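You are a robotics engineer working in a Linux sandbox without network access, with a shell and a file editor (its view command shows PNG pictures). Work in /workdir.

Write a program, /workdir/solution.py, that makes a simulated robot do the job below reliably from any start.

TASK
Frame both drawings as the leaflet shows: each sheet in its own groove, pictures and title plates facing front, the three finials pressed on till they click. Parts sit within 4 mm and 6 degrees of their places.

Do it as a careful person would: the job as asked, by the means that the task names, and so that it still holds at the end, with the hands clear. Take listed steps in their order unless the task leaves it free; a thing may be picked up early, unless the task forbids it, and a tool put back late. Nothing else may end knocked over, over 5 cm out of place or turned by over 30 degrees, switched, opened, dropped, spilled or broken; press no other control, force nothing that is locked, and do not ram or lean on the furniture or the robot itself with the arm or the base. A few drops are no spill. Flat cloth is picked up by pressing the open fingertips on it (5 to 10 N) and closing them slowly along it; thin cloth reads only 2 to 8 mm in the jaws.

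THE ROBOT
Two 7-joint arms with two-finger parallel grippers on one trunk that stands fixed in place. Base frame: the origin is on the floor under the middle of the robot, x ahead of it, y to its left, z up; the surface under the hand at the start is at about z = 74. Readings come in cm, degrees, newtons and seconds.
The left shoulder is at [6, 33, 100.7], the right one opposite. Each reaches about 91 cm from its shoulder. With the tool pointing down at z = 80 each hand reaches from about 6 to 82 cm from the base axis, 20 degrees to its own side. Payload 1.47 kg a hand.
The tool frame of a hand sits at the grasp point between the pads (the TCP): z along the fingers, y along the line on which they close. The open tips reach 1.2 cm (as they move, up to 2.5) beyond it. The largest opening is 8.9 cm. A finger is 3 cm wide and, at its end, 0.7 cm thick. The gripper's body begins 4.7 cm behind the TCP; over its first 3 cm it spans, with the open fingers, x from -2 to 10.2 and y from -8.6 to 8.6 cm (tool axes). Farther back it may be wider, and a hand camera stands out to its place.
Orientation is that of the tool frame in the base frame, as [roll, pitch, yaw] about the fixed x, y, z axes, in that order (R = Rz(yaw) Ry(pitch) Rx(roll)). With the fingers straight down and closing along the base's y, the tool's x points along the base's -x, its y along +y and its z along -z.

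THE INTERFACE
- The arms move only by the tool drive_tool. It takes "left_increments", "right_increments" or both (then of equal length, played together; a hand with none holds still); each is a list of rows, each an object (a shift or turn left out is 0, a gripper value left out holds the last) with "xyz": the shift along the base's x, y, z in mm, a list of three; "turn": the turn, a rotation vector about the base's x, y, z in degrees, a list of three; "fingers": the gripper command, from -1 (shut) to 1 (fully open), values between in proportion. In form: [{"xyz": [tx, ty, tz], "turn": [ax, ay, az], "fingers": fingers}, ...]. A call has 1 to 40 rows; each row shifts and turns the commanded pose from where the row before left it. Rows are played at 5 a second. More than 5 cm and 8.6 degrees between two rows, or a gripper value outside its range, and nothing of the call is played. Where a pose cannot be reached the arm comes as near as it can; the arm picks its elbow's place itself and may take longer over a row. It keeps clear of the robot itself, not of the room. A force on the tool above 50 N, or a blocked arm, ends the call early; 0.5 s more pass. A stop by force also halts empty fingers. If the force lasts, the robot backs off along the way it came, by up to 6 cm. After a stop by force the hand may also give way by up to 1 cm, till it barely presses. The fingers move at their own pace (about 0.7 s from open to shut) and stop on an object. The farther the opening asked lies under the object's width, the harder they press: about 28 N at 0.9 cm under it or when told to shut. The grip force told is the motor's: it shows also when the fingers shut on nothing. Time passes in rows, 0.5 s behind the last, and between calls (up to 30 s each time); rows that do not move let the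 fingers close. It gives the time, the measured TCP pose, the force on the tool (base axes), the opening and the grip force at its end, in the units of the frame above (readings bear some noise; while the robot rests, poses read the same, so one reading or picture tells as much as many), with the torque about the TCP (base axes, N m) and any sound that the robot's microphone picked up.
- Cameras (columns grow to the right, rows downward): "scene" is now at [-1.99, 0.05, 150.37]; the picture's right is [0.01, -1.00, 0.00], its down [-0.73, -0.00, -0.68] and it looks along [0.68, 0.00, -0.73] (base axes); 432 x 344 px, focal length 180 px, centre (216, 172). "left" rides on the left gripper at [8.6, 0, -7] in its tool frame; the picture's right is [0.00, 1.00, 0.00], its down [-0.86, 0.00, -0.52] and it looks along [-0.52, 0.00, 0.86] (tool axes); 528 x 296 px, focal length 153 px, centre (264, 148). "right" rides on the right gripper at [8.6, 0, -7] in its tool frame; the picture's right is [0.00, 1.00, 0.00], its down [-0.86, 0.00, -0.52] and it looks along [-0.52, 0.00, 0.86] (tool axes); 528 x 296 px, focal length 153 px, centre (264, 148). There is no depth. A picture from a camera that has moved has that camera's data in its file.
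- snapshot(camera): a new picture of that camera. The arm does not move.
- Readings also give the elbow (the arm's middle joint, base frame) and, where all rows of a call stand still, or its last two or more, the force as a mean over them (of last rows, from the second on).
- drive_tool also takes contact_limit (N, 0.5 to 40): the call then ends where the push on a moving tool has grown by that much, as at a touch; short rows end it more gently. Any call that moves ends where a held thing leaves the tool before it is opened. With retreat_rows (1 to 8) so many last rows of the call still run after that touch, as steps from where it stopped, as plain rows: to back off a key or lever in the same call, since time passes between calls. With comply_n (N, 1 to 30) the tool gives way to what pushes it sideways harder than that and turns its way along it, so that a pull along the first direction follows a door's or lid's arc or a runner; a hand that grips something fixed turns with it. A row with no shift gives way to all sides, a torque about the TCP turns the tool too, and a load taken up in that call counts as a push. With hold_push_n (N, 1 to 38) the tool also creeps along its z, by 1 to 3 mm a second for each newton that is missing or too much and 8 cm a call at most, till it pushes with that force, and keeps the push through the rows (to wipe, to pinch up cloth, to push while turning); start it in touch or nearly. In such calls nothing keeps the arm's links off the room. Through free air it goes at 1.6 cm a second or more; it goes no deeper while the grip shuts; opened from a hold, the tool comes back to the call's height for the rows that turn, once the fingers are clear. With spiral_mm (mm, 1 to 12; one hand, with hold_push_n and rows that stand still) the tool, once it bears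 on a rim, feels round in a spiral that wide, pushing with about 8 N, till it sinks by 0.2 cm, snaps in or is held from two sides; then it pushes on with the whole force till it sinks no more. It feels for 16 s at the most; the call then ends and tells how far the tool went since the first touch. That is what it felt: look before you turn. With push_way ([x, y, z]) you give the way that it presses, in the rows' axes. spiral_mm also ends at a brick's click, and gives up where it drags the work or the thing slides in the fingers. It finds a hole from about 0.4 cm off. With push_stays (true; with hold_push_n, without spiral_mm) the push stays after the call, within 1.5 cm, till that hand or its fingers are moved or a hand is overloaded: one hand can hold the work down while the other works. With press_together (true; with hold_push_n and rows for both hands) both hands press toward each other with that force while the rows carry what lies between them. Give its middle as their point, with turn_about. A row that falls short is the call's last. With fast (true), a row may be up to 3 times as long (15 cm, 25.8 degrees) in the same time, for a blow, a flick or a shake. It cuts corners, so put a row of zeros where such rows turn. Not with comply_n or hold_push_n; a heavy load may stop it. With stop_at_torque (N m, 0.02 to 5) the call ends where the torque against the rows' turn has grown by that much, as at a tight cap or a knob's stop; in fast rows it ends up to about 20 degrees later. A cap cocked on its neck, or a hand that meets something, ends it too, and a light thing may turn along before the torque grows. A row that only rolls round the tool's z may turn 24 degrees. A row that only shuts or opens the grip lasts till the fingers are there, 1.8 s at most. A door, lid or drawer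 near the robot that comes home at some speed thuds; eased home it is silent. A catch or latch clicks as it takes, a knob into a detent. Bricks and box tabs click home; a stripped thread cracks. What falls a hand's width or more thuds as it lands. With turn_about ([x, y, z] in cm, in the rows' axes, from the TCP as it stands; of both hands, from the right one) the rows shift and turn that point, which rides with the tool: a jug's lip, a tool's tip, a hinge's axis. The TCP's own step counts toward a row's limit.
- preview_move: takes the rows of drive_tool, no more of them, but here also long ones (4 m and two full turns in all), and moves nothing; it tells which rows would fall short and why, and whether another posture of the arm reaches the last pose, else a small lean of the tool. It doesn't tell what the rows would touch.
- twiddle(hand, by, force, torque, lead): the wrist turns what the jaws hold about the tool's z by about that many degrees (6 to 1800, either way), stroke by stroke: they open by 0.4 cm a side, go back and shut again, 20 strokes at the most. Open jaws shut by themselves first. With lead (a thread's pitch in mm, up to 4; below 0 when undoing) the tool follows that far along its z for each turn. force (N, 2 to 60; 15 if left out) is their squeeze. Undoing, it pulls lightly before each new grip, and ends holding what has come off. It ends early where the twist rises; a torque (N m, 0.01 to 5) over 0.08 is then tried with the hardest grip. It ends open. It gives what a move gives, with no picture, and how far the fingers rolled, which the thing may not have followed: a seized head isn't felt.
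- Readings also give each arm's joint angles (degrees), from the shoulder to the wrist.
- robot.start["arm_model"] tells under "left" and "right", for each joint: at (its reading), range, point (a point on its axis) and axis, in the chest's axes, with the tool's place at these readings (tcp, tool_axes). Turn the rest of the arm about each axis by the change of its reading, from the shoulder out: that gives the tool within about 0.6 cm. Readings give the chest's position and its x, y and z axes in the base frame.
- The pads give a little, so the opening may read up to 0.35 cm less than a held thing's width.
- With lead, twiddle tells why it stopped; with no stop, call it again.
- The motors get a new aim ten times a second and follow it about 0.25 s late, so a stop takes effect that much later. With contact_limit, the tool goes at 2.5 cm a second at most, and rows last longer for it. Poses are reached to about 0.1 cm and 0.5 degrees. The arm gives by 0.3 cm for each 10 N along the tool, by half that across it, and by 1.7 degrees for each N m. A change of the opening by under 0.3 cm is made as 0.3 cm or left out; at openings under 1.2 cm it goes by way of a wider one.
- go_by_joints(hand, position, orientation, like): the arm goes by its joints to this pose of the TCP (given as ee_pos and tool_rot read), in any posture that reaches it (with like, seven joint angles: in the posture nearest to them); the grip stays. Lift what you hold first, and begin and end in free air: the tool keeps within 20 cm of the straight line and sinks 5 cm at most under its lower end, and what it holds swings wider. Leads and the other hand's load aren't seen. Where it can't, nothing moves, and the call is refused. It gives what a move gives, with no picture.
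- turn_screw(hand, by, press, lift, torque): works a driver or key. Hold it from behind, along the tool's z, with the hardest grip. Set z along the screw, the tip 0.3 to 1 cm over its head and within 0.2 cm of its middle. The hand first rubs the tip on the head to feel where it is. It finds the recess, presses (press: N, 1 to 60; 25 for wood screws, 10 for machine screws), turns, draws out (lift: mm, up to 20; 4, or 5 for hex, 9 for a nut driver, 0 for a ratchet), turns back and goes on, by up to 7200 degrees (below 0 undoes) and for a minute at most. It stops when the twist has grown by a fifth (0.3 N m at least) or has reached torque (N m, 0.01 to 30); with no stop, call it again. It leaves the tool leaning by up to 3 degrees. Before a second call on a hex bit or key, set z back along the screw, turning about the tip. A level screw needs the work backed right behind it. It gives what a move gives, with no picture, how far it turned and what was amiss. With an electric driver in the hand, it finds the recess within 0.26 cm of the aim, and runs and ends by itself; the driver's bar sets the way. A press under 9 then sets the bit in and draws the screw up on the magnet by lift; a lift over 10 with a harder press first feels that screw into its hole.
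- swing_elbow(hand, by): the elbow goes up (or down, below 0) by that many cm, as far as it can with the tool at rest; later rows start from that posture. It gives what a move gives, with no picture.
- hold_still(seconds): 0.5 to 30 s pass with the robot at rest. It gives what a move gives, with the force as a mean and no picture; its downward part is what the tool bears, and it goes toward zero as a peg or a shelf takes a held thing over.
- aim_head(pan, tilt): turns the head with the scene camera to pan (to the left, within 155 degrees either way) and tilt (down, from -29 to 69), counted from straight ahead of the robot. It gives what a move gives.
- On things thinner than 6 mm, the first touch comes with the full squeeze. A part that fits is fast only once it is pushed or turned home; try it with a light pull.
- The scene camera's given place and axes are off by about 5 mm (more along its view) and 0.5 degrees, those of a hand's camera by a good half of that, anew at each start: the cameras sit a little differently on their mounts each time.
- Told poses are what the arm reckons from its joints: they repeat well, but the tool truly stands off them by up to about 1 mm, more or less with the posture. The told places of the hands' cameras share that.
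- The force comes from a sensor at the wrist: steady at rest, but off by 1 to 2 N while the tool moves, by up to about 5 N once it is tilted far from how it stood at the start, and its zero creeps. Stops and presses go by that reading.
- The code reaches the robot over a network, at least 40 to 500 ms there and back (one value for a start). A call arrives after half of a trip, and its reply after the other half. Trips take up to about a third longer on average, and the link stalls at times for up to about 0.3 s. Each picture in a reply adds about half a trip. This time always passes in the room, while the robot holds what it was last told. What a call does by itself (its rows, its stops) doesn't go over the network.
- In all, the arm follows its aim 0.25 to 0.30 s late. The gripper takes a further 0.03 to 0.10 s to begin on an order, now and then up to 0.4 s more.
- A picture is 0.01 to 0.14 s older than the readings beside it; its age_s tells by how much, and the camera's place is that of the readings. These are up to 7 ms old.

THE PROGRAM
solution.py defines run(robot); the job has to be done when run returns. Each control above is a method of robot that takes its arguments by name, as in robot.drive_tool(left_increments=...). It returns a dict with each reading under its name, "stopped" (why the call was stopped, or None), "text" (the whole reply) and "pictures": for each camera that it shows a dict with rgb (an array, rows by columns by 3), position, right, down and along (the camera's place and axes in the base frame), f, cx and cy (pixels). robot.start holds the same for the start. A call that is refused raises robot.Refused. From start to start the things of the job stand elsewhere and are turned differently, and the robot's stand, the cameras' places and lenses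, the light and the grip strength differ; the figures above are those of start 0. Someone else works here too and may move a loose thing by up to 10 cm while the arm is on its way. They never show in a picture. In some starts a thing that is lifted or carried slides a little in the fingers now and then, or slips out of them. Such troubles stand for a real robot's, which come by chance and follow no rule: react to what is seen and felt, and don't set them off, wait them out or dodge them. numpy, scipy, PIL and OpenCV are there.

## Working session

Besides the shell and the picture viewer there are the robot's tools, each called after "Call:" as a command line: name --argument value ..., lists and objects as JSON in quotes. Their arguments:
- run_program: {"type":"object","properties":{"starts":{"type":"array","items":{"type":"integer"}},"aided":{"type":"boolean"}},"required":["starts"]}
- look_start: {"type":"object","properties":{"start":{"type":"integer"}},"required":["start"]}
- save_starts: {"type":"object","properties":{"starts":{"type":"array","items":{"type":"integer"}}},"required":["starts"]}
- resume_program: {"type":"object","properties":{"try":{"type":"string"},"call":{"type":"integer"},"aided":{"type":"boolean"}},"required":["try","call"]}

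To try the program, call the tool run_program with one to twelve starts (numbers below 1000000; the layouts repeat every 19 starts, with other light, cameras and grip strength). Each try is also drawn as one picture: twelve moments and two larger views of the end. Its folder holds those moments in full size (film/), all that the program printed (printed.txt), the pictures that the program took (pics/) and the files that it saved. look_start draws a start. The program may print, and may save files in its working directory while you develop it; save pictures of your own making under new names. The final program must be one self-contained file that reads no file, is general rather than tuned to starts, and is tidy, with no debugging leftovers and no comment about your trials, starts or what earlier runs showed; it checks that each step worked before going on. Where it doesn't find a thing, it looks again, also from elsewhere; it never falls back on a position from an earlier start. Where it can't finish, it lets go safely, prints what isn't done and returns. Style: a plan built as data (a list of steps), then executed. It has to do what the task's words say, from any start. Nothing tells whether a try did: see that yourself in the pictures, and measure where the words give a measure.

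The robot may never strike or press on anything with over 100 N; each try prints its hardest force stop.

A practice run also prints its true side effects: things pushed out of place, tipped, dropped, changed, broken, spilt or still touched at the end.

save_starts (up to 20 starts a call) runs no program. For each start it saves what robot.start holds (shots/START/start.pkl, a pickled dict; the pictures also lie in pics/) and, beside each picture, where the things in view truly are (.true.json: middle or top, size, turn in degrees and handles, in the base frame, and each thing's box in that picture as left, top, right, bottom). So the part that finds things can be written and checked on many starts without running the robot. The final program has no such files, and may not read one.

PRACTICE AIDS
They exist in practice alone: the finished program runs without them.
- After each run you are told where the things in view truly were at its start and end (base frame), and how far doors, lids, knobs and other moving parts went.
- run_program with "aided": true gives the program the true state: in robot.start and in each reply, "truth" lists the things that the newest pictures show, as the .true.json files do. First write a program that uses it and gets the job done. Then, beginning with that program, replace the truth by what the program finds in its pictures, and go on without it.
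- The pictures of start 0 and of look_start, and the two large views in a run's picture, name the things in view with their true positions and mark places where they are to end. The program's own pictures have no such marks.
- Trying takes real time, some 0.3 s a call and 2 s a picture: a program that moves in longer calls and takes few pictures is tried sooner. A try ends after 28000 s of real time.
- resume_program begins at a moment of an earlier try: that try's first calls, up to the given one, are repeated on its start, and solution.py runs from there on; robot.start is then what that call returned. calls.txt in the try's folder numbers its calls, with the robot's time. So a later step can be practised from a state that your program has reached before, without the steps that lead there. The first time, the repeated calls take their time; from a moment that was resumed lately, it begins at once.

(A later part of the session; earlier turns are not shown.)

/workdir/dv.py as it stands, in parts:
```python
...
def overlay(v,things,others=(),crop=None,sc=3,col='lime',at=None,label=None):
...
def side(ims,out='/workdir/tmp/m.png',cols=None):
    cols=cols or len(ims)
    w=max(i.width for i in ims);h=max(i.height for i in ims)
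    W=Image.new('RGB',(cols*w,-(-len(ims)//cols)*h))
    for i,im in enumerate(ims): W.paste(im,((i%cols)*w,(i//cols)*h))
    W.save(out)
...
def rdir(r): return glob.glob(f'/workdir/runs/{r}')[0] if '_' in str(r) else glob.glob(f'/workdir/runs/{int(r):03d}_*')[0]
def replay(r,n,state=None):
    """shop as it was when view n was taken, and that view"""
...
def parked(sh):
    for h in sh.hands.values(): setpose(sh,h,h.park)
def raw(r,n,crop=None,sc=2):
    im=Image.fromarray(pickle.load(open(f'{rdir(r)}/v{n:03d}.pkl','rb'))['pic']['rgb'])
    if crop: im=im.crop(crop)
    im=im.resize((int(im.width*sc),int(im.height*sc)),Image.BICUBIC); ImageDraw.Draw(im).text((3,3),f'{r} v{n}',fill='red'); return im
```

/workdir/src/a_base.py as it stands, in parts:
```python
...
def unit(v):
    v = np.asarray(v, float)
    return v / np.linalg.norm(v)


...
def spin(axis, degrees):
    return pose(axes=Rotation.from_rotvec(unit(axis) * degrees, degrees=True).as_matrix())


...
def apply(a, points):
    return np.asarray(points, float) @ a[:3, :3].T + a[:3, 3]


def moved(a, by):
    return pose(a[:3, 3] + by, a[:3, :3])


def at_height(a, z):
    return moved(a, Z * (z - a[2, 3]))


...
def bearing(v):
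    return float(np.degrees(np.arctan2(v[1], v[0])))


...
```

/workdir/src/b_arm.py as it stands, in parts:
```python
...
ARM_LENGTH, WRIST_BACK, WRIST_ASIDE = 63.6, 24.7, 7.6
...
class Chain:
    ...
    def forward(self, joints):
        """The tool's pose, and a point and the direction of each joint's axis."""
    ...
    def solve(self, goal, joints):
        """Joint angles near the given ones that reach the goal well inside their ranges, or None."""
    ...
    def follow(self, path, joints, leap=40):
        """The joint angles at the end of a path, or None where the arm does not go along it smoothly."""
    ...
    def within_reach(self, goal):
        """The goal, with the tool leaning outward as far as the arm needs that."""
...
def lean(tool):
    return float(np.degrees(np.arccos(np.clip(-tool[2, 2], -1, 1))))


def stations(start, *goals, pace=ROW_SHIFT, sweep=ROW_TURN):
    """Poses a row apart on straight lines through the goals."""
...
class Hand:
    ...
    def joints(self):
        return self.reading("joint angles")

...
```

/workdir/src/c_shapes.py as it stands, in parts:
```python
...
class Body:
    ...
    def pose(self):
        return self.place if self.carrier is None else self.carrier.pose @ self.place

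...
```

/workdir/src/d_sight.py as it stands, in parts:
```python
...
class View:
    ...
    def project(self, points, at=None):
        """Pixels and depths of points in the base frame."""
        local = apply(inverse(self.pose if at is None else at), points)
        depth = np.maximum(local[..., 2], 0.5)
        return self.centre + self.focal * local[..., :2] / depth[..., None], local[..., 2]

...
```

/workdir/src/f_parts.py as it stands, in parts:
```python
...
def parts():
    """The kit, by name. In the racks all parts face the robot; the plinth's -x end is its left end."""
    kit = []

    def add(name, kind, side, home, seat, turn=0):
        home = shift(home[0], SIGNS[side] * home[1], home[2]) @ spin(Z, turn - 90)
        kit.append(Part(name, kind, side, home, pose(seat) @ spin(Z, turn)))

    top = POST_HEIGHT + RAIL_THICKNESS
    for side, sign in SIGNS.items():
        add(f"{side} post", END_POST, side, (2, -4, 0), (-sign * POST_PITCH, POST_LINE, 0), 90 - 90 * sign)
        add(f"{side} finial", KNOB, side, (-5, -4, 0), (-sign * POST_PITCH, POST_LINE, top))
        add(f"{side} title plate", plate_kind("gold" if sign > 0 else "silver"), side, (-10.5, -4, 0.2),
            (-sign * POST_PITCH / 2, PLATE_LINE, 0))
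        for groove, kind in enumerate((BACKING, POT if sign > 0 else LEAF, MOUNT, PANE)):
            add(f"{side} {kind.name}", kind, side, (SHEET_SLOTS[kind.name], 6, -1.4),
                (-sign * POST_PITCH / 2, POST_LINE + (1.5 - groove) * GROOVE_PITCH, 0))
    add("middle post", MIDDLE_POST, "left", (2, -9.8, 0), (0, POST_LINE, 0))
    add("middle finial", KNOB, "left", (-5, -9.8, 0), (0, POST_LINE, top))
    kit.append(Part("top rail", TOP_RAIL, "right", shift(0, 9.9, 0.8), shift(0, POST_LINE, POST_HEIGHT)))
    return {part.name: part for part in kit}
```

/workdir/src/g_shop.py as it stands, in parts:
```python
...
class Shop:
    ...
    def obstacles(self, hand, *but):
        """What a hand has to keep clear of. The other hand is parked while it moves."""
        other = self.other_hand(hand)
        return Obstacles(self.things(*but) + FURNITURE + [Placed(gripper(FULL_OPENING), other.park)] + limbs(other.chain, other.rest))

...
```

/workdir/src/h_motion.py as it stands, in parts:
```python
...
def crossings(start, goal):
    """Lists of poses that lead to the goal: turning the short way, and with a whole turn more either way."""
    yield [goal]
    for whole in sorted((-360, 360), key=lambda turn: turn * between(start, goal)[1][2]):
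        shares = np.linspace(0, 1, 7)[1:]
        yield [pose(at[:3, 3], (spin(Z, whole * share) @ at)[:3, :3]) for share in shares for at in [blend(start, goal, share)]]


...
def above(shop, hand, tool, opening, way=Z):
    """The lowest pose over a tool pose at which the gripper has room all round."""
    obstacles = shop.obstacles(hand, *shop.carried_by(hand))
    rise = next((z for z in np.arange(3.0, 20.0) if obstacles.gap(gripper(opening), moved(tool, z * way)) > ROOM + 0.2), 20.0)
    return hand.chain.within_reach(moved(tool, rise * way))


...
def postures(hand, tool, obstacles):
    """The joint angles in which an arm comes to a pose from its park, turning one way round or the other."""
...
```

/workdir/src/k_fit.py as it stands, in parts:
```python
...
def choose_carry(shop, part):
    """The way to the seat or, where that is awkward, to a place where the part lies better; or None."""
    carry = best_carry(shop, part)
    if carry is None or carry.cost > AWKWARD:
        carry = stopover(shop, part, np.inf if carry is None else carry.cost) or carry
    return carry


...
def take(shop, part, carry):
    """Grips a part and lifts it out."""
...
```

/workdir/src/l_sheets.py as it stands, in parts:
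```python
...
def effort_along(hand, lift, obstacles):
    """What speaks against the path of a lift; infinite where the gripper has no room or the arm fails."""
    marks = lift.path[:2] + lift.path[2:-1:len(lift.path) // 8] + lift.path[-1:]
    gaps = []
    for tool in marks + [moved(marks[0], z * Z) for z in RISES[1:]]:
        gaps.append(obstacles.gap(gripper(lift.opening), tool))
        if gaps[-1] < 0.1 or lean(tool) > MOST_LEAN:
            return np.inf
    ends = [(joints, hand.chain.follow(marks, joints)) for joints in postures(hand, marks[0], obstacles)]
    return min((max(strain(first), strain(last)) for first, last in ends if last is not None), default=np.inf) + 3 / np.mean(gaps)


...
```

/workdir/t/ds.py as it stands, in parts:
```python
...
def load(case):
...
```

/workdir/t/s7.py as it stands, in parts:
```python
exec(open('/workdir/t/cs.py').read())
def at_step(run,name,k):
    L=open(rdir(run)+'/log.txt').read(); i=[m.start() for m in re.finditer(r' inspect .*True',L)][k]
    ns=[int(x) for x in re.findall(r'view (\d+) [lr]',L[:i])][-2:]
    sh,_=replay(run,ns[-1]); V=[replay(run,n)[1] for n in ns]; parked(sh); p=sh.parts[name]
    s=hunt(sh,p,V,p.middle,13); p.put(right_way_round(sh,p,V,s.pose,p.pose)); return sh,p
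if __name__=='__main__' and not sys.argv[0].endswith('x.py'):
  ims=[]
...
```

View /workdir/tmp/m.png

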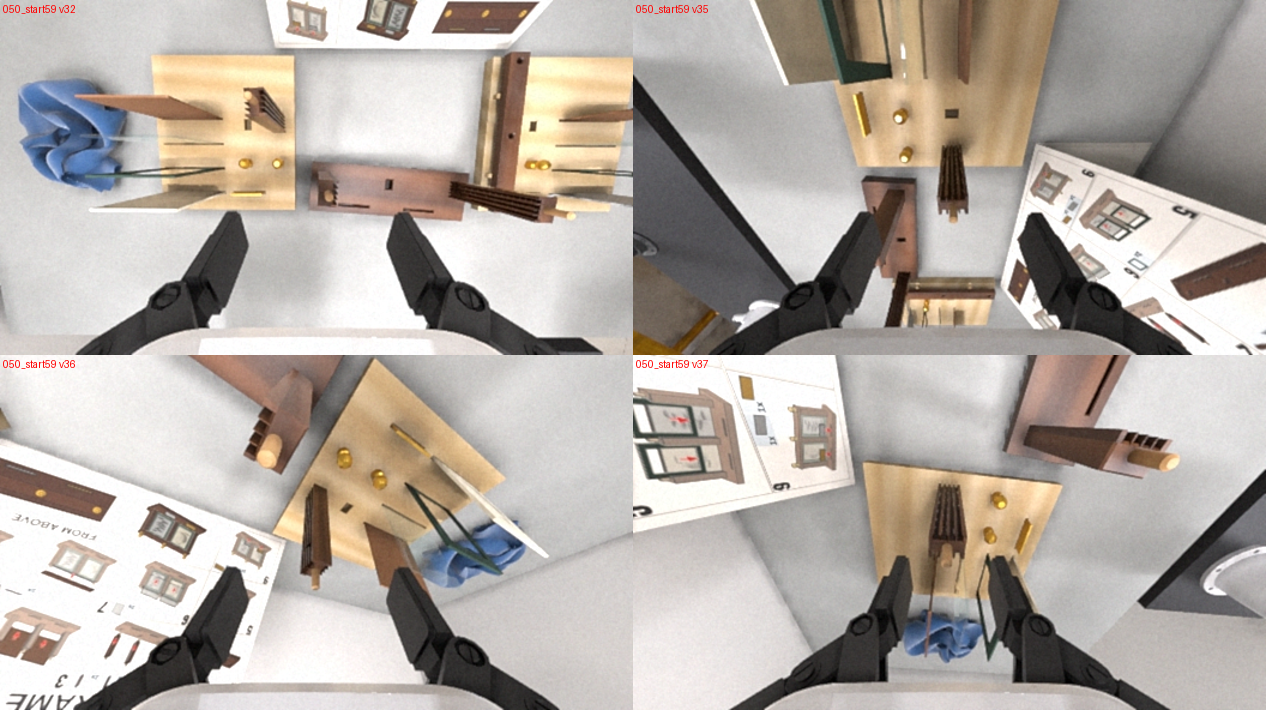

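```bash
cd /workdir; f(){ grep -v 'best_way_round\|resemblance\|stripes\|presence\|find_stand\| view ' runs/050_start$1/log.txt | cut -c1-150 | awk -v p="$2" '$0~p{f=1} f' | head -$3; }; f 60 'STEP fit the right finial' 32; echo; f 62 'STEP fit the right title' 30
```

```text
STEP fit the right finial c329
   c330 t673.8 drive r n13 [60.27, -20.56, 84.15] F [-0.2, 0.0, 0.3] op 8.87  
   c332 t678.2 drive r n15 [62.02, -20.5, 83.9] F [-0.1, -0.4, 0.0] op 8.87  
 inspect right finial True  [0.5s]
 choose_carry right cost 39.7 hold 7 w 1.9 cam -11 lean 25 -> -120 60 True [66.6s]
   c334 t711.2 drive r n5 [60.85, -21.0, 83.31] F [-0.5, -0.3, -0.2] op 3.67  
   c336 t713.1 drive r n3 [60.85, -20.97, 82.11] F [-0.4, -0.5, 0.1] op 3.67  
   c337 t715.3 drive r n6 [60.64, -20.66, 79.1] F [-0.4, -0.1, -0.2] op 3.67  
   c338 t716.5 drive r n1 [60.63, -20.57, 79.14] F [-0.4, 0.2, 0.4] op 1.92  
   c339 t718.0 drive r n3 [60.62, -20.74, 81.15] F [-0.1, -0.3, -0.6] op 1.92  
   c340 t724.2 drive r n13 [34.1, -42.29, 110.2] F [-0.2, -0.1, -0.5] op 1.92  
   c341 t725.6 go_by r n0 [34.01, -41.99, 109.98] F [-0.2, -0.1, -0.3] op 1.92  
 REGAIN
 REGAIN
 REGAIN
 REGAIN
   c346 t774.1 drive r n15 [38.57, -32.02, 81.7] F [-0.1, 0.2, -0.4] op 1.92  
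   c347 t778.9 drive r n21 [38.56, -32.05, 77.34] F [-0.4, -0.7, 0.4] op 1.92 stopped in row 20 (right hand): the force on  
   c348 t780.3 drive r n1 [38.56, -32.05, 77.34] F [-0.2, -0.6, 0.0] op 3.67  
   c349 t781.8 drive r n3 [38.55, -32.05, 78.85] F [0.0, -0.3, -0.5] op 3.67  
   c350 t783.0 drive r n2 [38.56, -32.06, 81.84] F [-0.1, -0.5, -0.3] op 3.67  
   c351 t786.7 drive r n14 [33.99, -42.04, 110.05] F [0.0, -0.3, -0.3] op 3.67  
FAILED fit the right finial
STEP fit the left finial c351
 choose_carry left cost 0.2 hold 0 w 1.9 cam 89 lean 0 -> 84 0 False [0.2s]
   c352 t790.6 drive l n13 [61.36, 36.21, 83.77] F [-0.5, 0.4, -0.4] op 3.67  
 anchor left rack share 0.88 len 243 at [66.41 39.96 75.79] -1.0  [0.1s]
   c354 t792.7 drive l n3 [61.34, 36.1, 82.58] F [-0.4, 0.3, 0.0] op 3.67  
   c355 t795.2 drive l n8 [61.38, 35.99, 78.72] F [-0.3, 0.5, -0.1] op 3.67  
   c356 t796.7 drive l n1 [61.39, 36.0, 78.75] F [-0.5, 0.5, 0.0] op 1.92  
   c357 t798.2 drive l n3 [61.29, 35.99, 80.81] F [-0.5, 0.3, -0.4] op 1.92  
   c358 t800.9 drive l n9 [56.85, 20.75, 98.49] F [-0.5, 0.4, -0.3] op 1.92  

STEP fit the right title plate c398
 choose_carry right cost 35.4 hold 3 w 5.6 cam -176 lean 16 -> 179 16 False [8.8s]
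   c399 t635.6 drive r n16 [35.73, -37.01, 107.94] F [-0.3, 0.1, 0.5] op 7.01  
   c400 t642.0 go_by r n0 [34.01, -41.95, 110.01] F [-0.3, 0.3, 0.2] op 7.01  
 REGAIN
 choose_carry left cost 40.6 hold 3 w 5.6 cam -176 lean 22 -> 179 22 False [10.5s]
   c402 t671.7 drive l n40 [49.91, -29.55, 82.64] F [0.3, 0.6, 1.3] op 7.01  
   c403 t673.3 drive l n1 [49.93, -29.51, 82.55] F [0.5, 0.4, 1.5] op 7.01  
 anchor right rack share 0.75 len 237 at [ 61.2  -32.82  75.77] 4.5  [0.1s]
   c405 t674.7 drive l n3 [49.82, -29.68, 81.34] F [0.6, 0.1, 1.5] op 7.01  
   c406 t676.6 drive l n6 [49.74, -29.69, 78.49] F [0.8, 0.2, 1.3] op 7.01  
   c407 t678.3 drive l n1 [49.78, -29.73, 78.72] F [-1.2, 1.3, 4.1] op 5.59  
   c408 t679.5 drive l n3 [49.82, -29.65, 80.5] F [0.6, 0.5, 1.0] op 5.59  
   c409 t682.9 drive l n14 [48.13, -8.26, 94.12] F [0.7, 0.4, 1.0] op 5.59  
 anchor plinth share 0.64 len 408 at [51.67 -2.35 76.36] -91.2  [0.3s]
 measure right title plate moved in tool [ 0.05 -0.02  0.3   0.02 -1.13  0.34] over seat [-0.1   0.49 14.98  1.34  0.2 ]  [0.5s]
   c411 t689.3 drive l n13 [47.81, -8.47, 81.14] F [0.7, 0.5, 1.1] op 5.59  
   c412 t690.1 drive l n1 [47.79, -8.47, 81.15] F [0.7, 0.7, 1.3] op 5.59  
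 anchor plinth share 0.60 len 304 at [51.74 -2.4  76.42] -91.1  [0.2s]
 measure right title plate moved in tool [-0.04  0.   -0.24 -0.01  3.94 -0.08] over seat [ 0.06 -0.24  2.13 -4.2   0.02]  [0.4s]
   c414 t691.5 drive l n2 [47.78, -8.38, 80.34] F [0.7, 0.4, 1.2] op 5.59  
   c415 t693.0 drive l n7 [47.88, -8.43, 80.04] F [0.6, 0.7, 2.1] op 5.59 stopped in row 4 (left hand): the force on th 
   c416 t693.8 drive l n1 [47.76, -8.31, 80.42] F [0.9, 0.7, 1.5] op 5.59  
   c417 t694.8 drive l n2 [47.96, -8.43, 80.36] F [0.8, 0.6, 1.5] op 5.59  
   c418 t696.2 drive l n6 [47.97, -8.46, 80.06] F [0.6, 0.7, 2.1] op 5.59 stopped in row 4 (left hand): the force on th 
   c419 t697.0 drive l n1 [47.96, -8.44, 80.45] F [0.8, 0.7, 1.9] op 5.59  
   c420 t698.0 drive l n2 [47.78, -8.31, 80.36] F [0.6, 0.7, 1.7] op 5.59  
   c421 t699.5 drive l n6 [47.69, -8.44, 79.98] F [0.2, 1.4, 2.2] op 5.59 stopped in row 5 (left hand): the force on th 
   c422 t700.2 drive l n1 [47.71, -8.45, 80.51] F [0.7, 0.7, 1.2] op 5.59  
   c423 t701.4 drive l n2 [47.96, -8.47, 80.25] F [1.0, 0.5, 1.6] op 5.59  
```

```bash
cd /workdir; f(){ grep -v 'best_way_round\|resemblance\|stripes\|presence\|find_stand\| view ' runs/050_start$1/log.txt | cut -c1-150 | awk -v p="$2" '$0~p{f=1} f' | head -$3; }; f 64 'STEP fit the right title' 30; echo; f 69 'STEP fit the right title' 36
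```

```text
STEP fit the right title plate c400
 choose_carry right cost 36.8 hold 3 w 5.6 cam 177 lean 16 -> -178 16 False [9.1s]
   c401 t707.2 drive r n18 [49.82, -30.73, 82.53] F [0.1, 0.5, 0.7] op 7.0  
 anchor right rack share 0.77 len 219 at [ 61.21 -35.5   75.88] -3.4  [0.1s]
   c403 t709.0 drive r n3 [49.86, -30.83, 81.33] F [0.3, 0.1, 0.7] op 7.0  
   c404 t711.0 drive r n6 [50.09, -30.77, 78.49] F [0.3, 0.1, 0.4] op 7.0  
   c405 t712.9 drive r n1 [50.04, -30.78, 78.56] F [0.5, 0.1, 0.5] op 5.6  
   c406 t714.2 drive r n3 [50.02, -30.82, 80.52] F [0.4, 0.5, 0.3] op 5.6  
   c407 t717.8 drive r n16 [47.24, -10.17, 91.34] F [0.5, 0.3, 0.8] op 0.0 stopped in row 14 (right hand): the held thin thud
 REGAIN
   c408 t721.2 drive r n14 [35.92, -37.42, 107.3] F [0.2, 0.1, 0.8] op 0.0  
   c409 t726.9 go_by r n0 [34.03, -42.04, 110.05] F [-0.4, 0.0, 1.0] op 0.0  
   c412 t733.6 drive r n15 [41.03, -10.17, 100.04] F [0.1, 0.1, 0.7] op 8.88  
   c414 t736.4 drive r n9 [38.06, -9.76, 100.0] F [0.0, 0.2, 1.1] op 8.88  
   c416 t739.3 drive r n9 [38.59, -6.31, 100.07] F [0.1, -0.3, 0.8] op 8.88  
 hunt right title plate 0.76 [49.53 -9.18 76.58] up [-0. -1.  0.] [5.2s]
   c418 t753.9 drive r n40 [46.82, -9.1, 84.05] F [0.8, 0.3, 0.8] op 8.88  
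   c419 t754.9 drive r n1 [46.81, -9.16, 84.06] F [0.5, 0.1, 0.8] op 8.88  
   c421 t764.4 drive r n40 [49.38, -22.52, 98.04] F [0.0, 0.2, 0.3] op 8.88  
   c422 t765.7 drive r n2 [49.31, -22.51, 94.5] F [0.3, -0.1, 0.8] op 8.88  
 inspect right title plate True  [1.1s]
 choose_carry right cost 81.5 hold 20 w 5.6 cam -180 lean 48 -> -90 38 True [12.6s]
   c424 t782.7 drive r n10 [33.84, -42.07, 109.89] F [0.2, -0.2, 0.2] op 8.88  
   c425 t792.8 drive r n39 [47.87, -9.26, 96.2] F [0.4, 0.8, 0.8] op 6.97  
   c427 t794.5 drive r n3 [47.84, -9.25, 94.95] F [0.6, 0.6, 0.2] op 6.97  
   c428 t801.7 drive r n32 [47.98, -9.13, 79.59] F [0.3, 0.7, 0.4] op 6.97  
   c429 t804.2 drive r n7 [48.01, -9.17, 78.8] F [0.3, 0.4, 0.2] op 6.97 stopped in row 7 (right hand): the force on t 
   c430 t805.2 drive r n1 [47.78, -9.15, 79.02] F [0.2, 0.5, 0.4] op 6.97  
   c431 t807.0 drive r n1 [47.78, -9.14, 79.05] F [0.2, 0.5, 0.4] op 5.6  
   c432 t808.6 drive r n3 [47.76, -9.16, 80.97] F [0.3, 0.7, 0.5] op 5.6  

STEP fit the right title plate c406
 choose_carry right cost 34.4 hold 3 w 5.6 cam -179 lean 16 -> -180 16 False [8.8s]
   c407 t633.8 drive r n18 [50.62, -30.38, 82.51] F [0.7, -0.4, 0.5] op 7.0  
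 anchor right rack share 0.75 len 224 at [ 62.2  -34.29  75.87] 0.7  [0.1s]
   c409 t635.2 drive r n3 [50.69, -30.39, 81.32] F [0.3, -0.2, 0.3] op 7.0  
   c410 t637.0 drive r n6 [50.63, -30.44, 78.59] F [0.8, -0.5, 0.5] op 7.0  
   c411 t638.5 drive r n1 [50.58, -30.42, 78.55] F [0.4, 0.0, 0.1] op 5.61  
   c412 t639.7 drive r n3 [50.64, -30.47, 80.56] F [0.4, -0.4, 0.1] op 5.61  
   c413 t645.2 drive r n15 [38.36, -39.0, 103.86] F [0.6, 0.0, 0.2] op 5.61  
 REGAIN
   c414 t647.0 drive r n5 [38.37, -38.88, 103.87] F [0.3, 0.1, 0.2] op 5.61  
   c415 t650.6 drive r n15 [52.47, -6.26, 79.19] F [-7.8, -11.0, 23.4] op 5.68  
 REGAIN
   c416 t655.2 drive r n22 [36.34, -37.54, 107.75] F [0.4, -0.3, 0.3] op 5.64  
   c417 t660.9 go_by r n0 [34.0, -42.0, 109.97] F [0.3, -0.2, 0.1] op 5.64  
   c419 t671.2 drive r n39 [51.24, -6.7, 84.37] F [0.5, 0.1, 0.3] op 5.64  
 !anchor: the plinth is not where it was
 !measure: the plinth is not where it was
 REGAIN
   c421 t675.2 drive r n14 [36.63, -36.7, 106.19] F [0.1, 0.0, 0.2] op 5.64  
   c422 t680.8 go_by r n0 [33.98, -42.04, 110.01] F [0.5, 0.2, 0.2] op 5.64  
   c424 t691.2 drive r n39 [51.3, -6.66, 84.34] F [0.4, -0.3, 0.2] op 5.64  
 anchor plinth share 0.49 len 339 at [55.33 -0.72 76.39] -89.1  [0.4s]
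 measure right title plate moved in tool [ 0.   -0.02  0.05  0.03 -3.75  0.09] over seat [-0.2   0.18  5.46  3.92 -0.19]  [0.6s]
   c426 t693.8 drive r n4 [51.29, -6.9, 80.97] F [0.3, -0.2, 0.2] op 5.64  
   c427 t694.6 drive r n1 [51.29, -6.9, 81.0] F [0.3, -0.3, 0.3] op 5.64  
 anchor plinth share 0.56 len 293 at [55.38 -0.81 76.35] -89.0  [0.4s]
 measure right title plate moved in tool [-0.06  0.01 -0.36 -0.   -4.69 -0.03] over seat [-0.08  0.12  2.55  4.73  0.09]  [0.5s]
   c429 t696.4 drive r n3 [51.33, -7.01, 79.79] F [0.4, 0.2, 0.3] op 5.64  
   c430 t697.4 drive r n2 [51.35, -6.94, 79.62] F [0.5, -0.2, 0.2] op 5.64  
   c431 t698.2 drive r n1 [51.32, -6.98, 80.07] F [0.5, -0.2, 0.0] op 5.64  
   c432 t699.2 drive r n2 [51.41, -6.9, 79.91] F [0.5, 0.0, 0.1] op 5.64  
   c433 t700.3 drive r n2 [51.4, -6.92, 79.57] F [0.1, -0.1, 0.1] op 5.64  
   c434 t701.1 drive r n1 [51.36, -6.94, 79.99] F [0.4, -0.2, -0.2] op 5.64  
   c435 t702.1 drive r n2 [51.28, -6.93, 79.9] F [0.4, -0.3, 0.3] op 5.64  
   c436 t703.1 drive r n2 [51.33, -7.04, 79.57] F [0.7, 0.2, -0.3] op 5.64  
```

```bash
cd /workdir; grep -rl preview --include=*.py --include=*.txt . | head; grep -rh -i "preview\|fall short\|would" --include=printed.txt runs | head -5 | cut -c1-600; grep -h 'c41[2-6] ' runs/050_start69/log.txt | head -0; ./py - <<'E'
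exec(open('dv.py').read())
import re
for r,ns in (('050_start69',None),('050_start62',None),('050_start64',None)):
    L=open(rdir(r)+'/log.txt').read(); i=L.index('STEP fit the right title')
    ns=[int(x) for x in re.findall(r'view (\d+)',L[i:])][:3]
    for n in ns:
        o=pickle.load(open(f'{rdir(r)}/v{n:03d}.pkl','rb')); l=o['last']
        print(r,n,o['cam'],l['right_ee_pos'],l['right_tool_rot'],l['right_joint angles'])
print(replay(r,n)[0].hands['right'].chain.low,replay(r,n)[0].hands['right'].chain.high,replay(r,n)[0].hands['right'].rest)
E
```

```text
./runs/010_start13/calls.txt
./runs/010_start13/solution.py
{'stopped': None, 'text': 'left hand would fall short: row 1, 2 (row 1: the arm is stretched; short by 14.3 cm and 0.0 degrees; no clear posture reaches the last pose from here)', 'left hand would fall short': 'row 1, 2 (row 1: the arm is stretched; short by 14.3 cm and 0.0 degrees; no clear posture reaches the last pose from here)', 'truth': [{'name': 'frame plinth', 'centre': [57.0, 4.3, 75.2], 'size': [29.0, 9.2, 2.4], 'yaw': -8.0, 'tilt': 0, 'foot_top_z': [74.0, 76.4]}, {'name': 'end post', 'centre': [64.0, 24.0, 82.9], 'size': [2.2, 3.0, 17.2], 'yaw': -90.0, 'tilt': 0, 'foot_top_z': [74.3
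050_start69 103 right [50.62, -30.38, 82.51] [-179.9, 15.8, -178.7] [9.7, 2.6, -6.2, 146.8, -1.4, 14.7, -176.5]
050_start69 104 scene [34.0, -42.0, 109.97] [-180.0, -0.1, -89.9] [-17.4, -35.2, -0.2, 126.5, -0.2, 88.7, 72.3]
050_start69 105 right [51.24, -6.7, 84.37] [-179.9, 16.3, -178.9] [24.7, 12.8, 7.0, 127.8, -21.9, 27.1, -131.4]
050_start62 103 scene [34.01, -41.95, 110.01] [179.9, 0.1, -90.1] [-17.8, -35.1, 0.0, 126.3, 0.0, 88.9, 72.3]
050_start62 104 left [34.01, -41.96, 110.01] [179.9, 0.1, -90.1] [-17.8, -35.1, 0.0, 126.3, 0.0, 88.9, 72.3]
050_start62 105 left [34.01, -42.0, 109.99] [179.9, 0.1, -90.1] [-17.8, -35.1, 0.0, 126.3, 0.0, 88.9, 72.2]
050_start64 103 right [49.82, -30.73, 82.53] [-179.8, 15.9, 176.6] [-8.1, 1.3, 10.8, 148.3, -8.3, 14.8, -166.2]
050_start64 104 scene [34.03, -42.04, 110.05] [179.9, 0.0, -90.1] [-17.3, -35.0, -0.4, 126.2, -0.2, 88.9, 72.4]
050_start64 105 scene [34.03, -42.04, 110.05] [179.9, 0.0, -90.1] [-17.3, -35.0, -0.4, 126.2, -0.2, 88.9, 72.4]
[-173. -114. -173.   35. -173.  -93. -173.] [173. 116. 173. 179. 173. 176. 173.] [-17.96 -35.19   0.1  126.41   0.06  88.78  72.12]
```

```bash
cd /workdir; f(){ grep -v 'resemblance\|stripes\|presence\|find_stand' runs/050_start$1/log.txt | cut -c1-130 | awk -v p="$2" '$0~p{f=1} f' | head -$3; }; f 64 'c432 t' 32 | grep -v 'drive r n[0-9]* .* op 8.8'; echo; grep -n 'plate' runs/050_start70/log.txt | grep -v 'best_way\|presence' | sed -n 8,26p | cut -c1-140
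```

```text
   c432 t808.6 drive r n3 [47.76, -9.16, 80.97] F [0.3, 0.7, 0.5] op 5.6  
   c433 t817.1 drive r n19 [33.82, -42.1, 109.89] F [0.3, -0.1, 0.7] op 5.6  
 REGAIN
   c438 t820.9 drive r n11 [38.01, -29.86, 81.81] F [0.1, -0.3, 1.1] op 5.6  
   c439 t825.9 drive r n21 [38.03, -29.87, 77.23] F [0.3, -0.1, 2.1] op 5.6 stopped in row 21 (right hand): the force on  
   c440 t827.1 drive r n1 [38.02, -29.86, 77.23] F [0.0, 0.0, 1.8] op 7.0  
   c441 t828.5 drive r n3 [38.03, -29.82, 78.75] F [0.1, -0.3, 1.0] op 7.0  
   c442 t829.7 drive r n2 [38.04, -29.82, 81.77] F [0.2, -0.7, 1.1] op 7.0  
   c443 t835.0 drive r n12 [34.04, -42.0, 109.94] F [0.0, -0.4, 1.1] op 7.0  
   c445 t840.1 go_by r n0 [44.82, -54.21, 135.87] F [0.6, 0.3, 1.0] op 7.0  
   c446 t843.1 go_by r n0 [55.29, -52.46, 120.33] F [0.2, -0.4, 1.1] op 7.0  
   c447 t846.0 go_by r n0 [58.6, -49.99, 112.42] F [0.0, -0.2, 0.4] op 7.0  
   c448 t848.1 go_by r n0 [33.96, -42.01, 110.0] F [0.3, 0.1, 1.1] op 7.0  
   c450 view 112 right
   c452 view 113 right
 best_way_round right title plate 0.48 [ 38.16 -32.04  75.43] up [-0. -0.  1.] [0.1s]
 best_way_round right title plate 0.34 [ 46.43 -26.21  74.16] up [ 0.  1. -0.] [0.1s]
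 hunt right title plate 0.36 [ 46.19 -26.48  74.81] up [0.01 0.97 0.24] [3.1s]
   c454 view 114 right
 best_way_round right title plate 0.51 [ 38.17 -32.04  75.43] up [-0. -0.  1.] [0.1s]
 best_way_round right title plate 0.36 [ 46.07 -33.76  76.09] up [-0.   -0.97  0.23] [0.2s]
 hunt right title plate 0.36 [ 46.07 -33.76  76.09] up [-0.   -0.97  0.23] [3.8s]
   c456 view 115 right
 best_way_round right title plate 0.47 [ 38.18 -32.04  75.43] up [-0.  0.  1.] [0.1s]
 best_way_round right title plate 0.38 [ 45.51 -41.64  74.15] up [-0.  1.  0.] [0.1s]
 hunt right title plate 0.38 [ 45.51 -41.65  74.15] up [-0.  1.  0.] [4.2s]
   c458 view 116 right

1047: hunt right title plate 0.65 [ 54.17 -18.11  76.55] up [0. 1. 0.] [4.8s]
1054: hunt right title plate 0.50 [ 47.46 -27.25  75.93] up [-0.  1. -0.] [3.3s]
1059: hunt right title plate 0.57 [ 52.23 -18.19  75.55] up [ 0.    0.99 -0.14] [4.2s]
1064: hunt right title plate 0.57 [ 53.64 -18.14  75.94] up [0. 1. 0.] [5.3s]
1069: hunt right title plate 0.56 [ 53.05 -18.35  75.15] up [-0.04 -0.9   0.43] [6.5s]
1070: inspect right title plate True  [21.4s]
1086: hunt right title plate 0.61 [ 54.95 -18.47  75.35] up [-0.  0.  1.] [2.8s]
1091: hunt right title plate 0.64 [ 54.65 -18.62  74.87] up [-0.    0.97 -0.23] [3.6s]
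1096: hunt right title plate 0.61 [ 54.31 -18.44  74.76] up [ 0.01 -1.   -0.08] [4.5s]
1097: inspect right title plate True  [12.0s]
1114: hunt right title plate 0.42 [ 56.77 -17.97  74.62] up [-0.17 -0.98 -0.05] [2.7s]
1119: hunt right title plate 0.47 [ 53.37 -18.07  75.17] up [ 0.05 -1.    0.02] [3.6s]
1124: hunt right title plate 0.44 [ 53.88 -18.06  74.8 ] up [-0.01 -0.98  0.21] [4.8s]
1130: hunt right title plate 0.51 [ 53.27 -18.94  75.94] up [-0.  1.  0.] [6.4s]
1131: inspect right title plate False  [18.9s]
1142: hunt right title plate 0.56 [ 54.84 -18.88  75.94] up [ 0.  1. -0.] [4.3s]
1149: hunt right title plate 0.50 [ 51.43 -18.19  74.44] up [-0.   -0.97  0.23] [2.5s]
1154: hunt right title plate 0.50 [ 52.76 -18.17  75.97] up [-0. -1. -0.] [3.5s]
1159: hunt right title plate 0.52 [ 52.11 -19.03  75.91] up [ 0.  1. -0.] [4.6s]
```

```bash
cd /workdir; grep -n 'STEP fit the right title' -A22 runs/050_start70/log.txt | grep 'view\|stopped\|choose' | cut -c1-130| head -12; ./py - <<'E'
exec(open('dv.py').read())
ims=[]
for r,ns in (('050_start64',(105,106,107,108,109,110,112,113,114)),):
    for n in ns:
        sh,v=replay(r,n); p=(49.5,-9.2,76.5) if n<112 else (38.1,-32.1,75.4)
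        x,y=np.clip(v.project(np.array(p))[0],(70,50),v.size-(70,50)).astype(int)
        ims.append(raw(r,n,(x-70,y-50,x+70,y+50),3))
side(ims,cols=3)
E
```

```text
1020- choose_carry left cost 32.5 hold 0 w 5.6 cam 180 lean 22 -> -175 22 False [7.0s]
1025-   c670 view 151 left
1032-   c675 t1308.6 drive l n12 [50.34, -19.07, 98.6] F [0.0, -1.1, 0.8] op 0.0 stopped in row 8 (left hand): the held thing  thu
1035-   c677 view 152 scene
1039-   c678 view 153 scene
1041-   c680 view 154 right
1584-   c980 view 272 scene
1586-   c982 view 273 right
1588-   c984 view 274 right
1590-   c986 view 275 right
1594-   c988 view 276 right
1596-   c990 view 277 right
```

View /workdir/tmp/m.png

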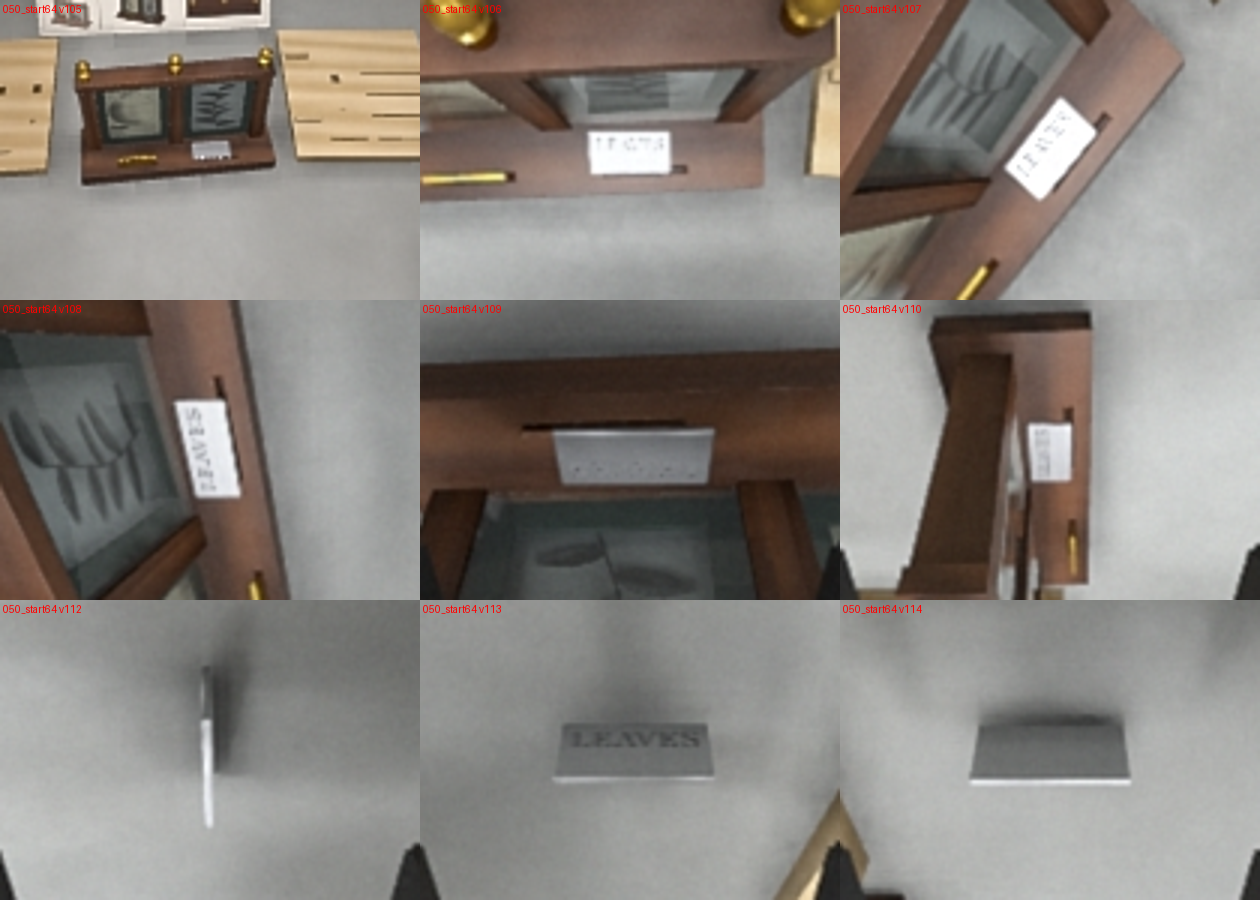

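```bash
cd /workdir; grep -h '^DROP' runs/039_*/log.txt runs/038_*/log.txt | cut -c1-220 | head -30; cat tmp/stress.py | head -60
```

```text
DROP left title plate from [51.26 10.05 85.37] views [241, 242, 243, 244, 245, 246, 247] [([51.2, 8.4, 77.5], -92.0, 15)]
DROP right title plate from [ 53.45 -12.52  96.14] views [250, 251, 252, 253, 254, 255, 256] [([59.2, -21.9, 75.9], -67.0, 90)]
DROP left title plate from [51.82 12.14 94.04] views [269, 270, 271, 272, 273, 274, 275] [([48.2, 15.3, 75.6], 138.0, 73)]
DROP left title plate from [48.4   3.14 81.87] views [264, 265, 266, 267, 268, 269, 270] [([48.5, 3.0, 76.8], -89.0, 1)]
DROP left title plate from [48.47  3.89 81.85] views [234, 235, 236, 237, 238, 239, 240] [([50.0, 3.6, 76.6], -86.0, 90)]
DROP right title plate from [ 50.05 -16.12  95.98] views [243, 244, 245, 246, 247, 248, 249] [([51.6, -27.4, 77.8], -180.0, 90)]
DROP left title plate from [47.79  4.28 92.43] views [437, 438, 439, 440, 441, 442, 443] [([43.2, 8.4, 74.1], -176.0, 90)]
DROP left title plate from [47.98  4.82 81.81] views [358, 359, 360, 361, 362, 363, 364] [([47.9, 4.9, 76.8], -88.0, 1)]
DROP right title plate from [ 48.53 -11.23  95.98] views [367, 368, 369, 370, 371, 372, 373] [([43.1, -9.8, 74.1], -10.0, 90)]
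DROP left title plate from [48.73  7.93 91.78] views [223, 224, 225, 226, 227, 228, 229] [([44.4, 0.6, 74.1], 99.0, 90)]
DROP right title plate from [48.65 -4.37 81.87] views [232, 233, 234, 235, 236, 237, 238] [([48.7, -4.2, 76.8], -89.0, 8)]
DROP left title plate from [ 54.33  23.13 100.04] views [310, 311, 312, 313, 314, 315, 316] [([56.2, 30.0, 76.4], -92.0, 10)]
DROP left title plate from [47.73 -1.71 89.17] views [203, 204, 205, 206, 207, 208, 209] [([45.0, -4.4, 74.1], -80.0, 90)]
DROP right title plate from [ 49.41 -13.65  88.7 ] views [212, 213, 214, 215, 216, 217, 218] [([49.9, -19.3, 77.8], -84.0, 0)]
DROP right title plate from [48.06 -4.24 95.95] views [2, 3, 4, 5, 6, 7] [([49.3, -3.6, 76.6], 117.0, 90)] [76.4, 76.7]
DROP left title plate from [49.53 22.5  91.96] views [9, 10, 11, 12, 13, 14] [([46.6, 24.0, 75.3], 52.0, 107)] [74.0, 76.5]
# forced slips for practice: _WANT(name,rng) -> how many times to drop it
import random as _r
_DROPS={}
def _truth_of(shop,part):
    key={'drawing':'study'}.get(part.kind.name,part.kind.name.split()[-1]); c=[t for t in (_T[0] or []) if key in t['name']]
    return [(t['centre'],t['yaw'],t['tilt']) for t in c]
_deliver=deliver
def deliver(shop,hand,part):
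    n=_DROPS.get(part.name,0); r=_r.Random(f"{part.name}{n}{_SALT}{shop.link.robot.start['left_ee_pos']}{shop.link.robot.start['pictures']['scene']['f'] if 'scene' in shop.link.robot.start.get('pictures',{}) else 0}")
    if part.carry.stop is not None or not _WANT(part.name,n,r):
        _DROPS[part.name]=n+(part.carry.stop is None)*99; return _deliver(shop,hand,part)
    _DROPS[part.name]=n+1
    park(shop,shop.other_hand(hand)); path=best_route(shop,hand,hover_over_seat(shop,hand,part))
    if path is None: return _deliver(shop,hand,part)
    path=stations(hand.aim,*path)[:40]; k=r.randrange(1+len(path)//5,len(path)+1); P=[hand.aim]+path[:k+2]
    rows=[{"xyz":(10*w).tolist(),"turn":t.tolist()} for w,t in map(between,P,P[1:])][:40]; rows[k-1]['fingers']=min(1,2*(hand.opening+1.2)/8.9-1)
    shop.link.call('drive_tool',**{hand.side+'_increments':rows}); hand.aim=hand.pose
    try: hand.fingers(0)
    except Slipped: pass
    _log('RELEASED',part.name,k,len(path),hand.opening); _pk.dump(_state(shop),open(f'state_c{_N[1]}.pkl','wb'))
    raise Slipped('forced')
_locate=locate
def locate(shop,part):
    if not part.known or part.carrier is None: _pk.dump(_state(shop),open(f'state_c{_N[1]}.pkl','wb')); _log('STEP fit the '+part.name,f'c{_N[1]}')
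    _locate(shop,part)
_SALT=0
print=_log
```

```bash
cd /workdir; cat > t/pl.py <<'E'
exec(open('/workdir/t/cs.py').read())
def plate_cases():
    out=[]
    for d in sorted(glob.glob('/workdir/runs/03[89]_*')):
        for m in re.finditer(r'^DROP (\w+ title plate) from \[(.*?)\] views (\[.*?\]) (\[.*\)\])',open(d+'/log.txt').read(),re.M):
            t=eval(m[4]); out.append(dict(run=d.split('/')[-1],name=m[1],views=eval(m[3]),at=np.array(t[0][0]),tilt=t[0][2],src=np.array(m[2].split(),float)))
    out.append(dict(run='050_start64',name='right title plate',views=[105,106,107,108,109,110],at=np.array([49.5,-9.2,76.55]),tilt=90,src=np.array([47,-10,88.])))
    out.append(dict(run='050_start64',name='right title plate',views=[117,118,119,120,112,113,114],at=np.array([38.1,-32.1,75.4]),tilt=0,src=np.array([38,-32,75.])))
    out.append(dict(run='050_start70',name='right title plate',views=[153,154,155,156,157,158,159,160,161],at=np.array([54,-18.3,75.]),tilt=90,src=np.array([50,-19,95.])))
    return out
def load(c):
    R=[replay(c['run'],n) for n in c['views']]; sh=R[0][0]; parked(sh); p=sh.parts[c['name']]; p.place=None; p.carrier=None
    p.last_seen=pose(c['src'])@spin(Z,-90); return sh,p,[v for _,v in R]
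def crop(v,at,w=44,h=34,sc=2.2,things=(),label=None):
    x,y=np.clip(v.project(at)[0],(w,h),v.size-(w,h)).astype(int)
    return overlay(v,list(things),[],(x-w,y-h,x+w,y+h),sc,label=label)
E
./py - <<'E'
exec(open('/workdir/t/pl.py').read())
ims=[]
for i,c in enumerate(plate_cases()):
    if 'right' not in c['name']: continue
    sh,p,V=load(c); V=(V+V[-1:])[:7]
    ims+=[crop(v,c['at'],40,28,label=f"{i} v{v.n}") for v in V]
side(ims,cols=7)
E
```

```text
(no output)
```

View /workdir/tmp/m.png

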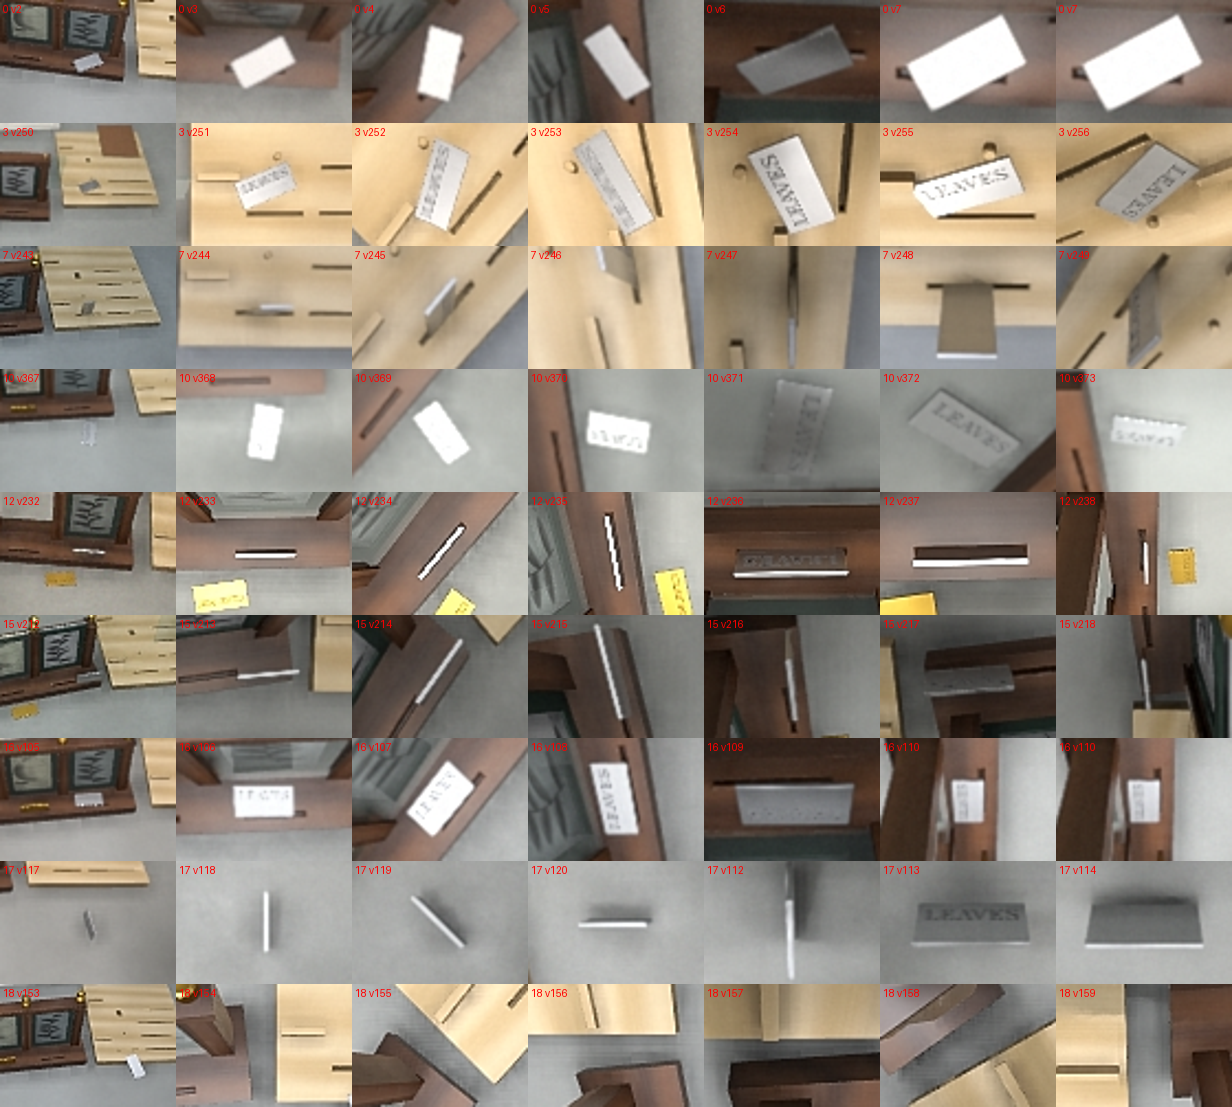

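```bash
cd /workdir; cat > t/f1.py <<'E'
exec(open('/workdir/t/cs.py').read())
def before_view(run,pat,k=0):
    L=open(rdir(run)+'/log.txt').read(); i=[m.start() for m in re.finditer(pat,L)][k]
    return int(re.search(r'view (\d+)',L[i:])[1])
if __name__=='__main__':
  for run,name in (('050_start60','right finial'),('050_start61','middle finial')):
    n=before_view(run,'choose_carry .* True'); sh,_=replay(run,n); parked(sh); p=sh.parts[name]
    t0=time.time(); c=choose_carry(sh,p); h=c.hand; print(run,time.time()-t0,c.cost,c.hold.cost,lean(c.take),bearing(c.take[:3,0]),lean(c.leave),bearing(c.leave[:3,0]),c.leave[:3,2],c.leave[:3,3])
    ob=sh.obstacles(h,p)
    print(' postures',list(postures(h,c.leave,ob)))
    g=above(sh,h,moved(c.leave,1.5*Z),c.hold.opening); print(' goal',g[:3,3],list(postures(h,g,ob)))
    for which in range(3):
      for z in (110,):
        top=h.aim; end=at_height(g,z); path=[h.chain.within_reach(a) for a in stations(top,*list(crossings(top,end))[which])+stations(end,g)]
        q=h.rest
        for i,a in enumerate(path):
            q2=h.chain.follow([a],q,90)
            if q2 is None: print('  fail',which,i,len(path),q,h.chain.solve(a,q)); break
            q=q2
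E
./py t/f1.py
```

```text
Traceback (most recent call last):
  File "/workdir/t/f1.py", line 8, in <module>
    t0=time.time(); c=choose_carry(sh,p); h=c.hand; print(run,time.time()-t0,c.cost,c.hold.cost,lean(c.take),bearing(c.take[:3,0]),lean(c.leave),bearing(c.leave[:3,0]),c.leave[:3,2],c.leave[:3,3])
                                            ^^^^^^
AttributeError: 'NoneType' object has no attribute 'hand'
```

```bash
cd /workdir; sed -i "s/n=before_view(run,'choose_carry .\* True')/n=before_view(run,'choose_carry .* w 1.9 .* True')/" t/f1.py; ./py t/f1.py
```

```text
050_start60 66.79026794433594 39.63528840450908 7 25.156410033613156 -10.981705780256464 59.99999999999999 -120.00000000000001 [-0.43 -0.75 -0.5 ] [ 39.1  -30.1   76.31]
 postures [array([  3.94,  38.84,  23.41, 114.37, -39.37,  91.55, 172.9 ])]
 goal [ 39.1  -30.1   80.81] [array([ -5.17,  35.04,  34.21, 115.18, -40.63,  98.34, 173.  ])]
  fail 2 27 62 [-158.68  -91.93   27.22  114.65   54.23  175.51  172.94] None
050_start61 74.47411751747131 42.44440825985642 7 25.14206348244186 -56.67260209434001 59.999999999999986 165.0 [-0.84  0.22 -0.5 ] [40.12 31.43 76.31]
 postures [array([ 11.85,  45.1 ,  -5.06,  97.69,  -4.11,  96.83, 173.  ])]
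 goal [40.12 31.43 80.81] [array([ 11.41,  39.58,  -4.48,  98.52,  -4.85, 101.46, 173.  ])]
  fail 2 24 62 [-161.36  -93.99   23.07  118.87   60.87  175.26  172.74] None
```

```bash
cd /workdir; ./py - <<'E'
exec(open('dv.py').read())
sh,_=replay('050_start69',103); h=sh.hands['right']; c=h.chain
tool,P,A=c.forward(h.joints); print(P,tool[:3,3]); print([round(float(np.linalg.norm(b-a)),1) for a,b in zip(P,P[1:])])
q=h.joints.copy(); g=h.pose; q[6]=-170
g=c.forward(q)[0]
for z in range(0,30,3):
    row=[]
    for back in (0,8,16,24):
        t=moved(g,z*Z); t=pose(t[:3,3],(spin(Y,back)@t)[:3,:3]); s=c.solve(t,q)
        arm=apply(t,-WRIST_BACK*Z)-c.points[0]
        row.append('-' if s is None else f'{s[3]:.0f},{s[5]:.0f} (d{np.linalg.norm(arm):.0f} a{np.degrees(np.arccos(unit(arm)@t[:3,2])):.0f})')
    print(z,row)
E
```

```text
[[  6.   -33.02 100.69]
 [  6.   -33.02 100.69]
 [  7.31 -32.79 129.96]
 [ 12.55 -32.47 129.73]
 [ 36.62 -31.11 104.19]
 [ 36.62 -31.11 104.19]
 [ 46.56 -30.42  96.94]] [ 50.67 -30.33  82.53]
[0.0, 29.3, 5.3, 35.1, 0.0, 12.3]
0 ['147,15 (d38 a82)', '140,27 (d42 a91)', '132,39 (d45 a98)', '124,51 (d49 a105)']
3 ['146,20 (d39 a87)', '139,33 (d42 a95)', '131,44 (d46 a102)', '123,55 (d49 a109)']
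6 ['144,26 (d40 a91)', '137,38 (d43 a99)', '129,49 (d46 a106)', '121,60 (d50 a112)']
9 ['142,32 (d41 a95)', '135,43 (d44 a102)', '127,54 (d47 a109)', '118,65 (d51 a116)']
12 ['140,38 (d42 a99)', '132,48 (d45 a106)', '124,59 (d48 a113)', '115,69 (d52 a119)']
15 ['136,43 (d43 a103)', '129,54 (d47 a109)', '121,64 (d50 a116)', '112,74 (d53 a122)']
18 ['133,48 (d45 a106)', '125,59 (d48 a113)', '117,69 (d51 a119)', '108,79 (d54 a125)']
21 ['129,53 (d46 a109)', '121,64 (d50 a116)', '112,74 (d53 a122)', '104,84 (d55 a128)']
24 ['125,58 (d48 a112)', '116,69 (d51 a118)', '108,79 (d54 a124)', '99,89 (d57 a130)']
27 ['120,63 (d50 a115)', '111,73 (d53 a121)', '102,84 (d56 a127)', '93,94 (d59 a133)']
```

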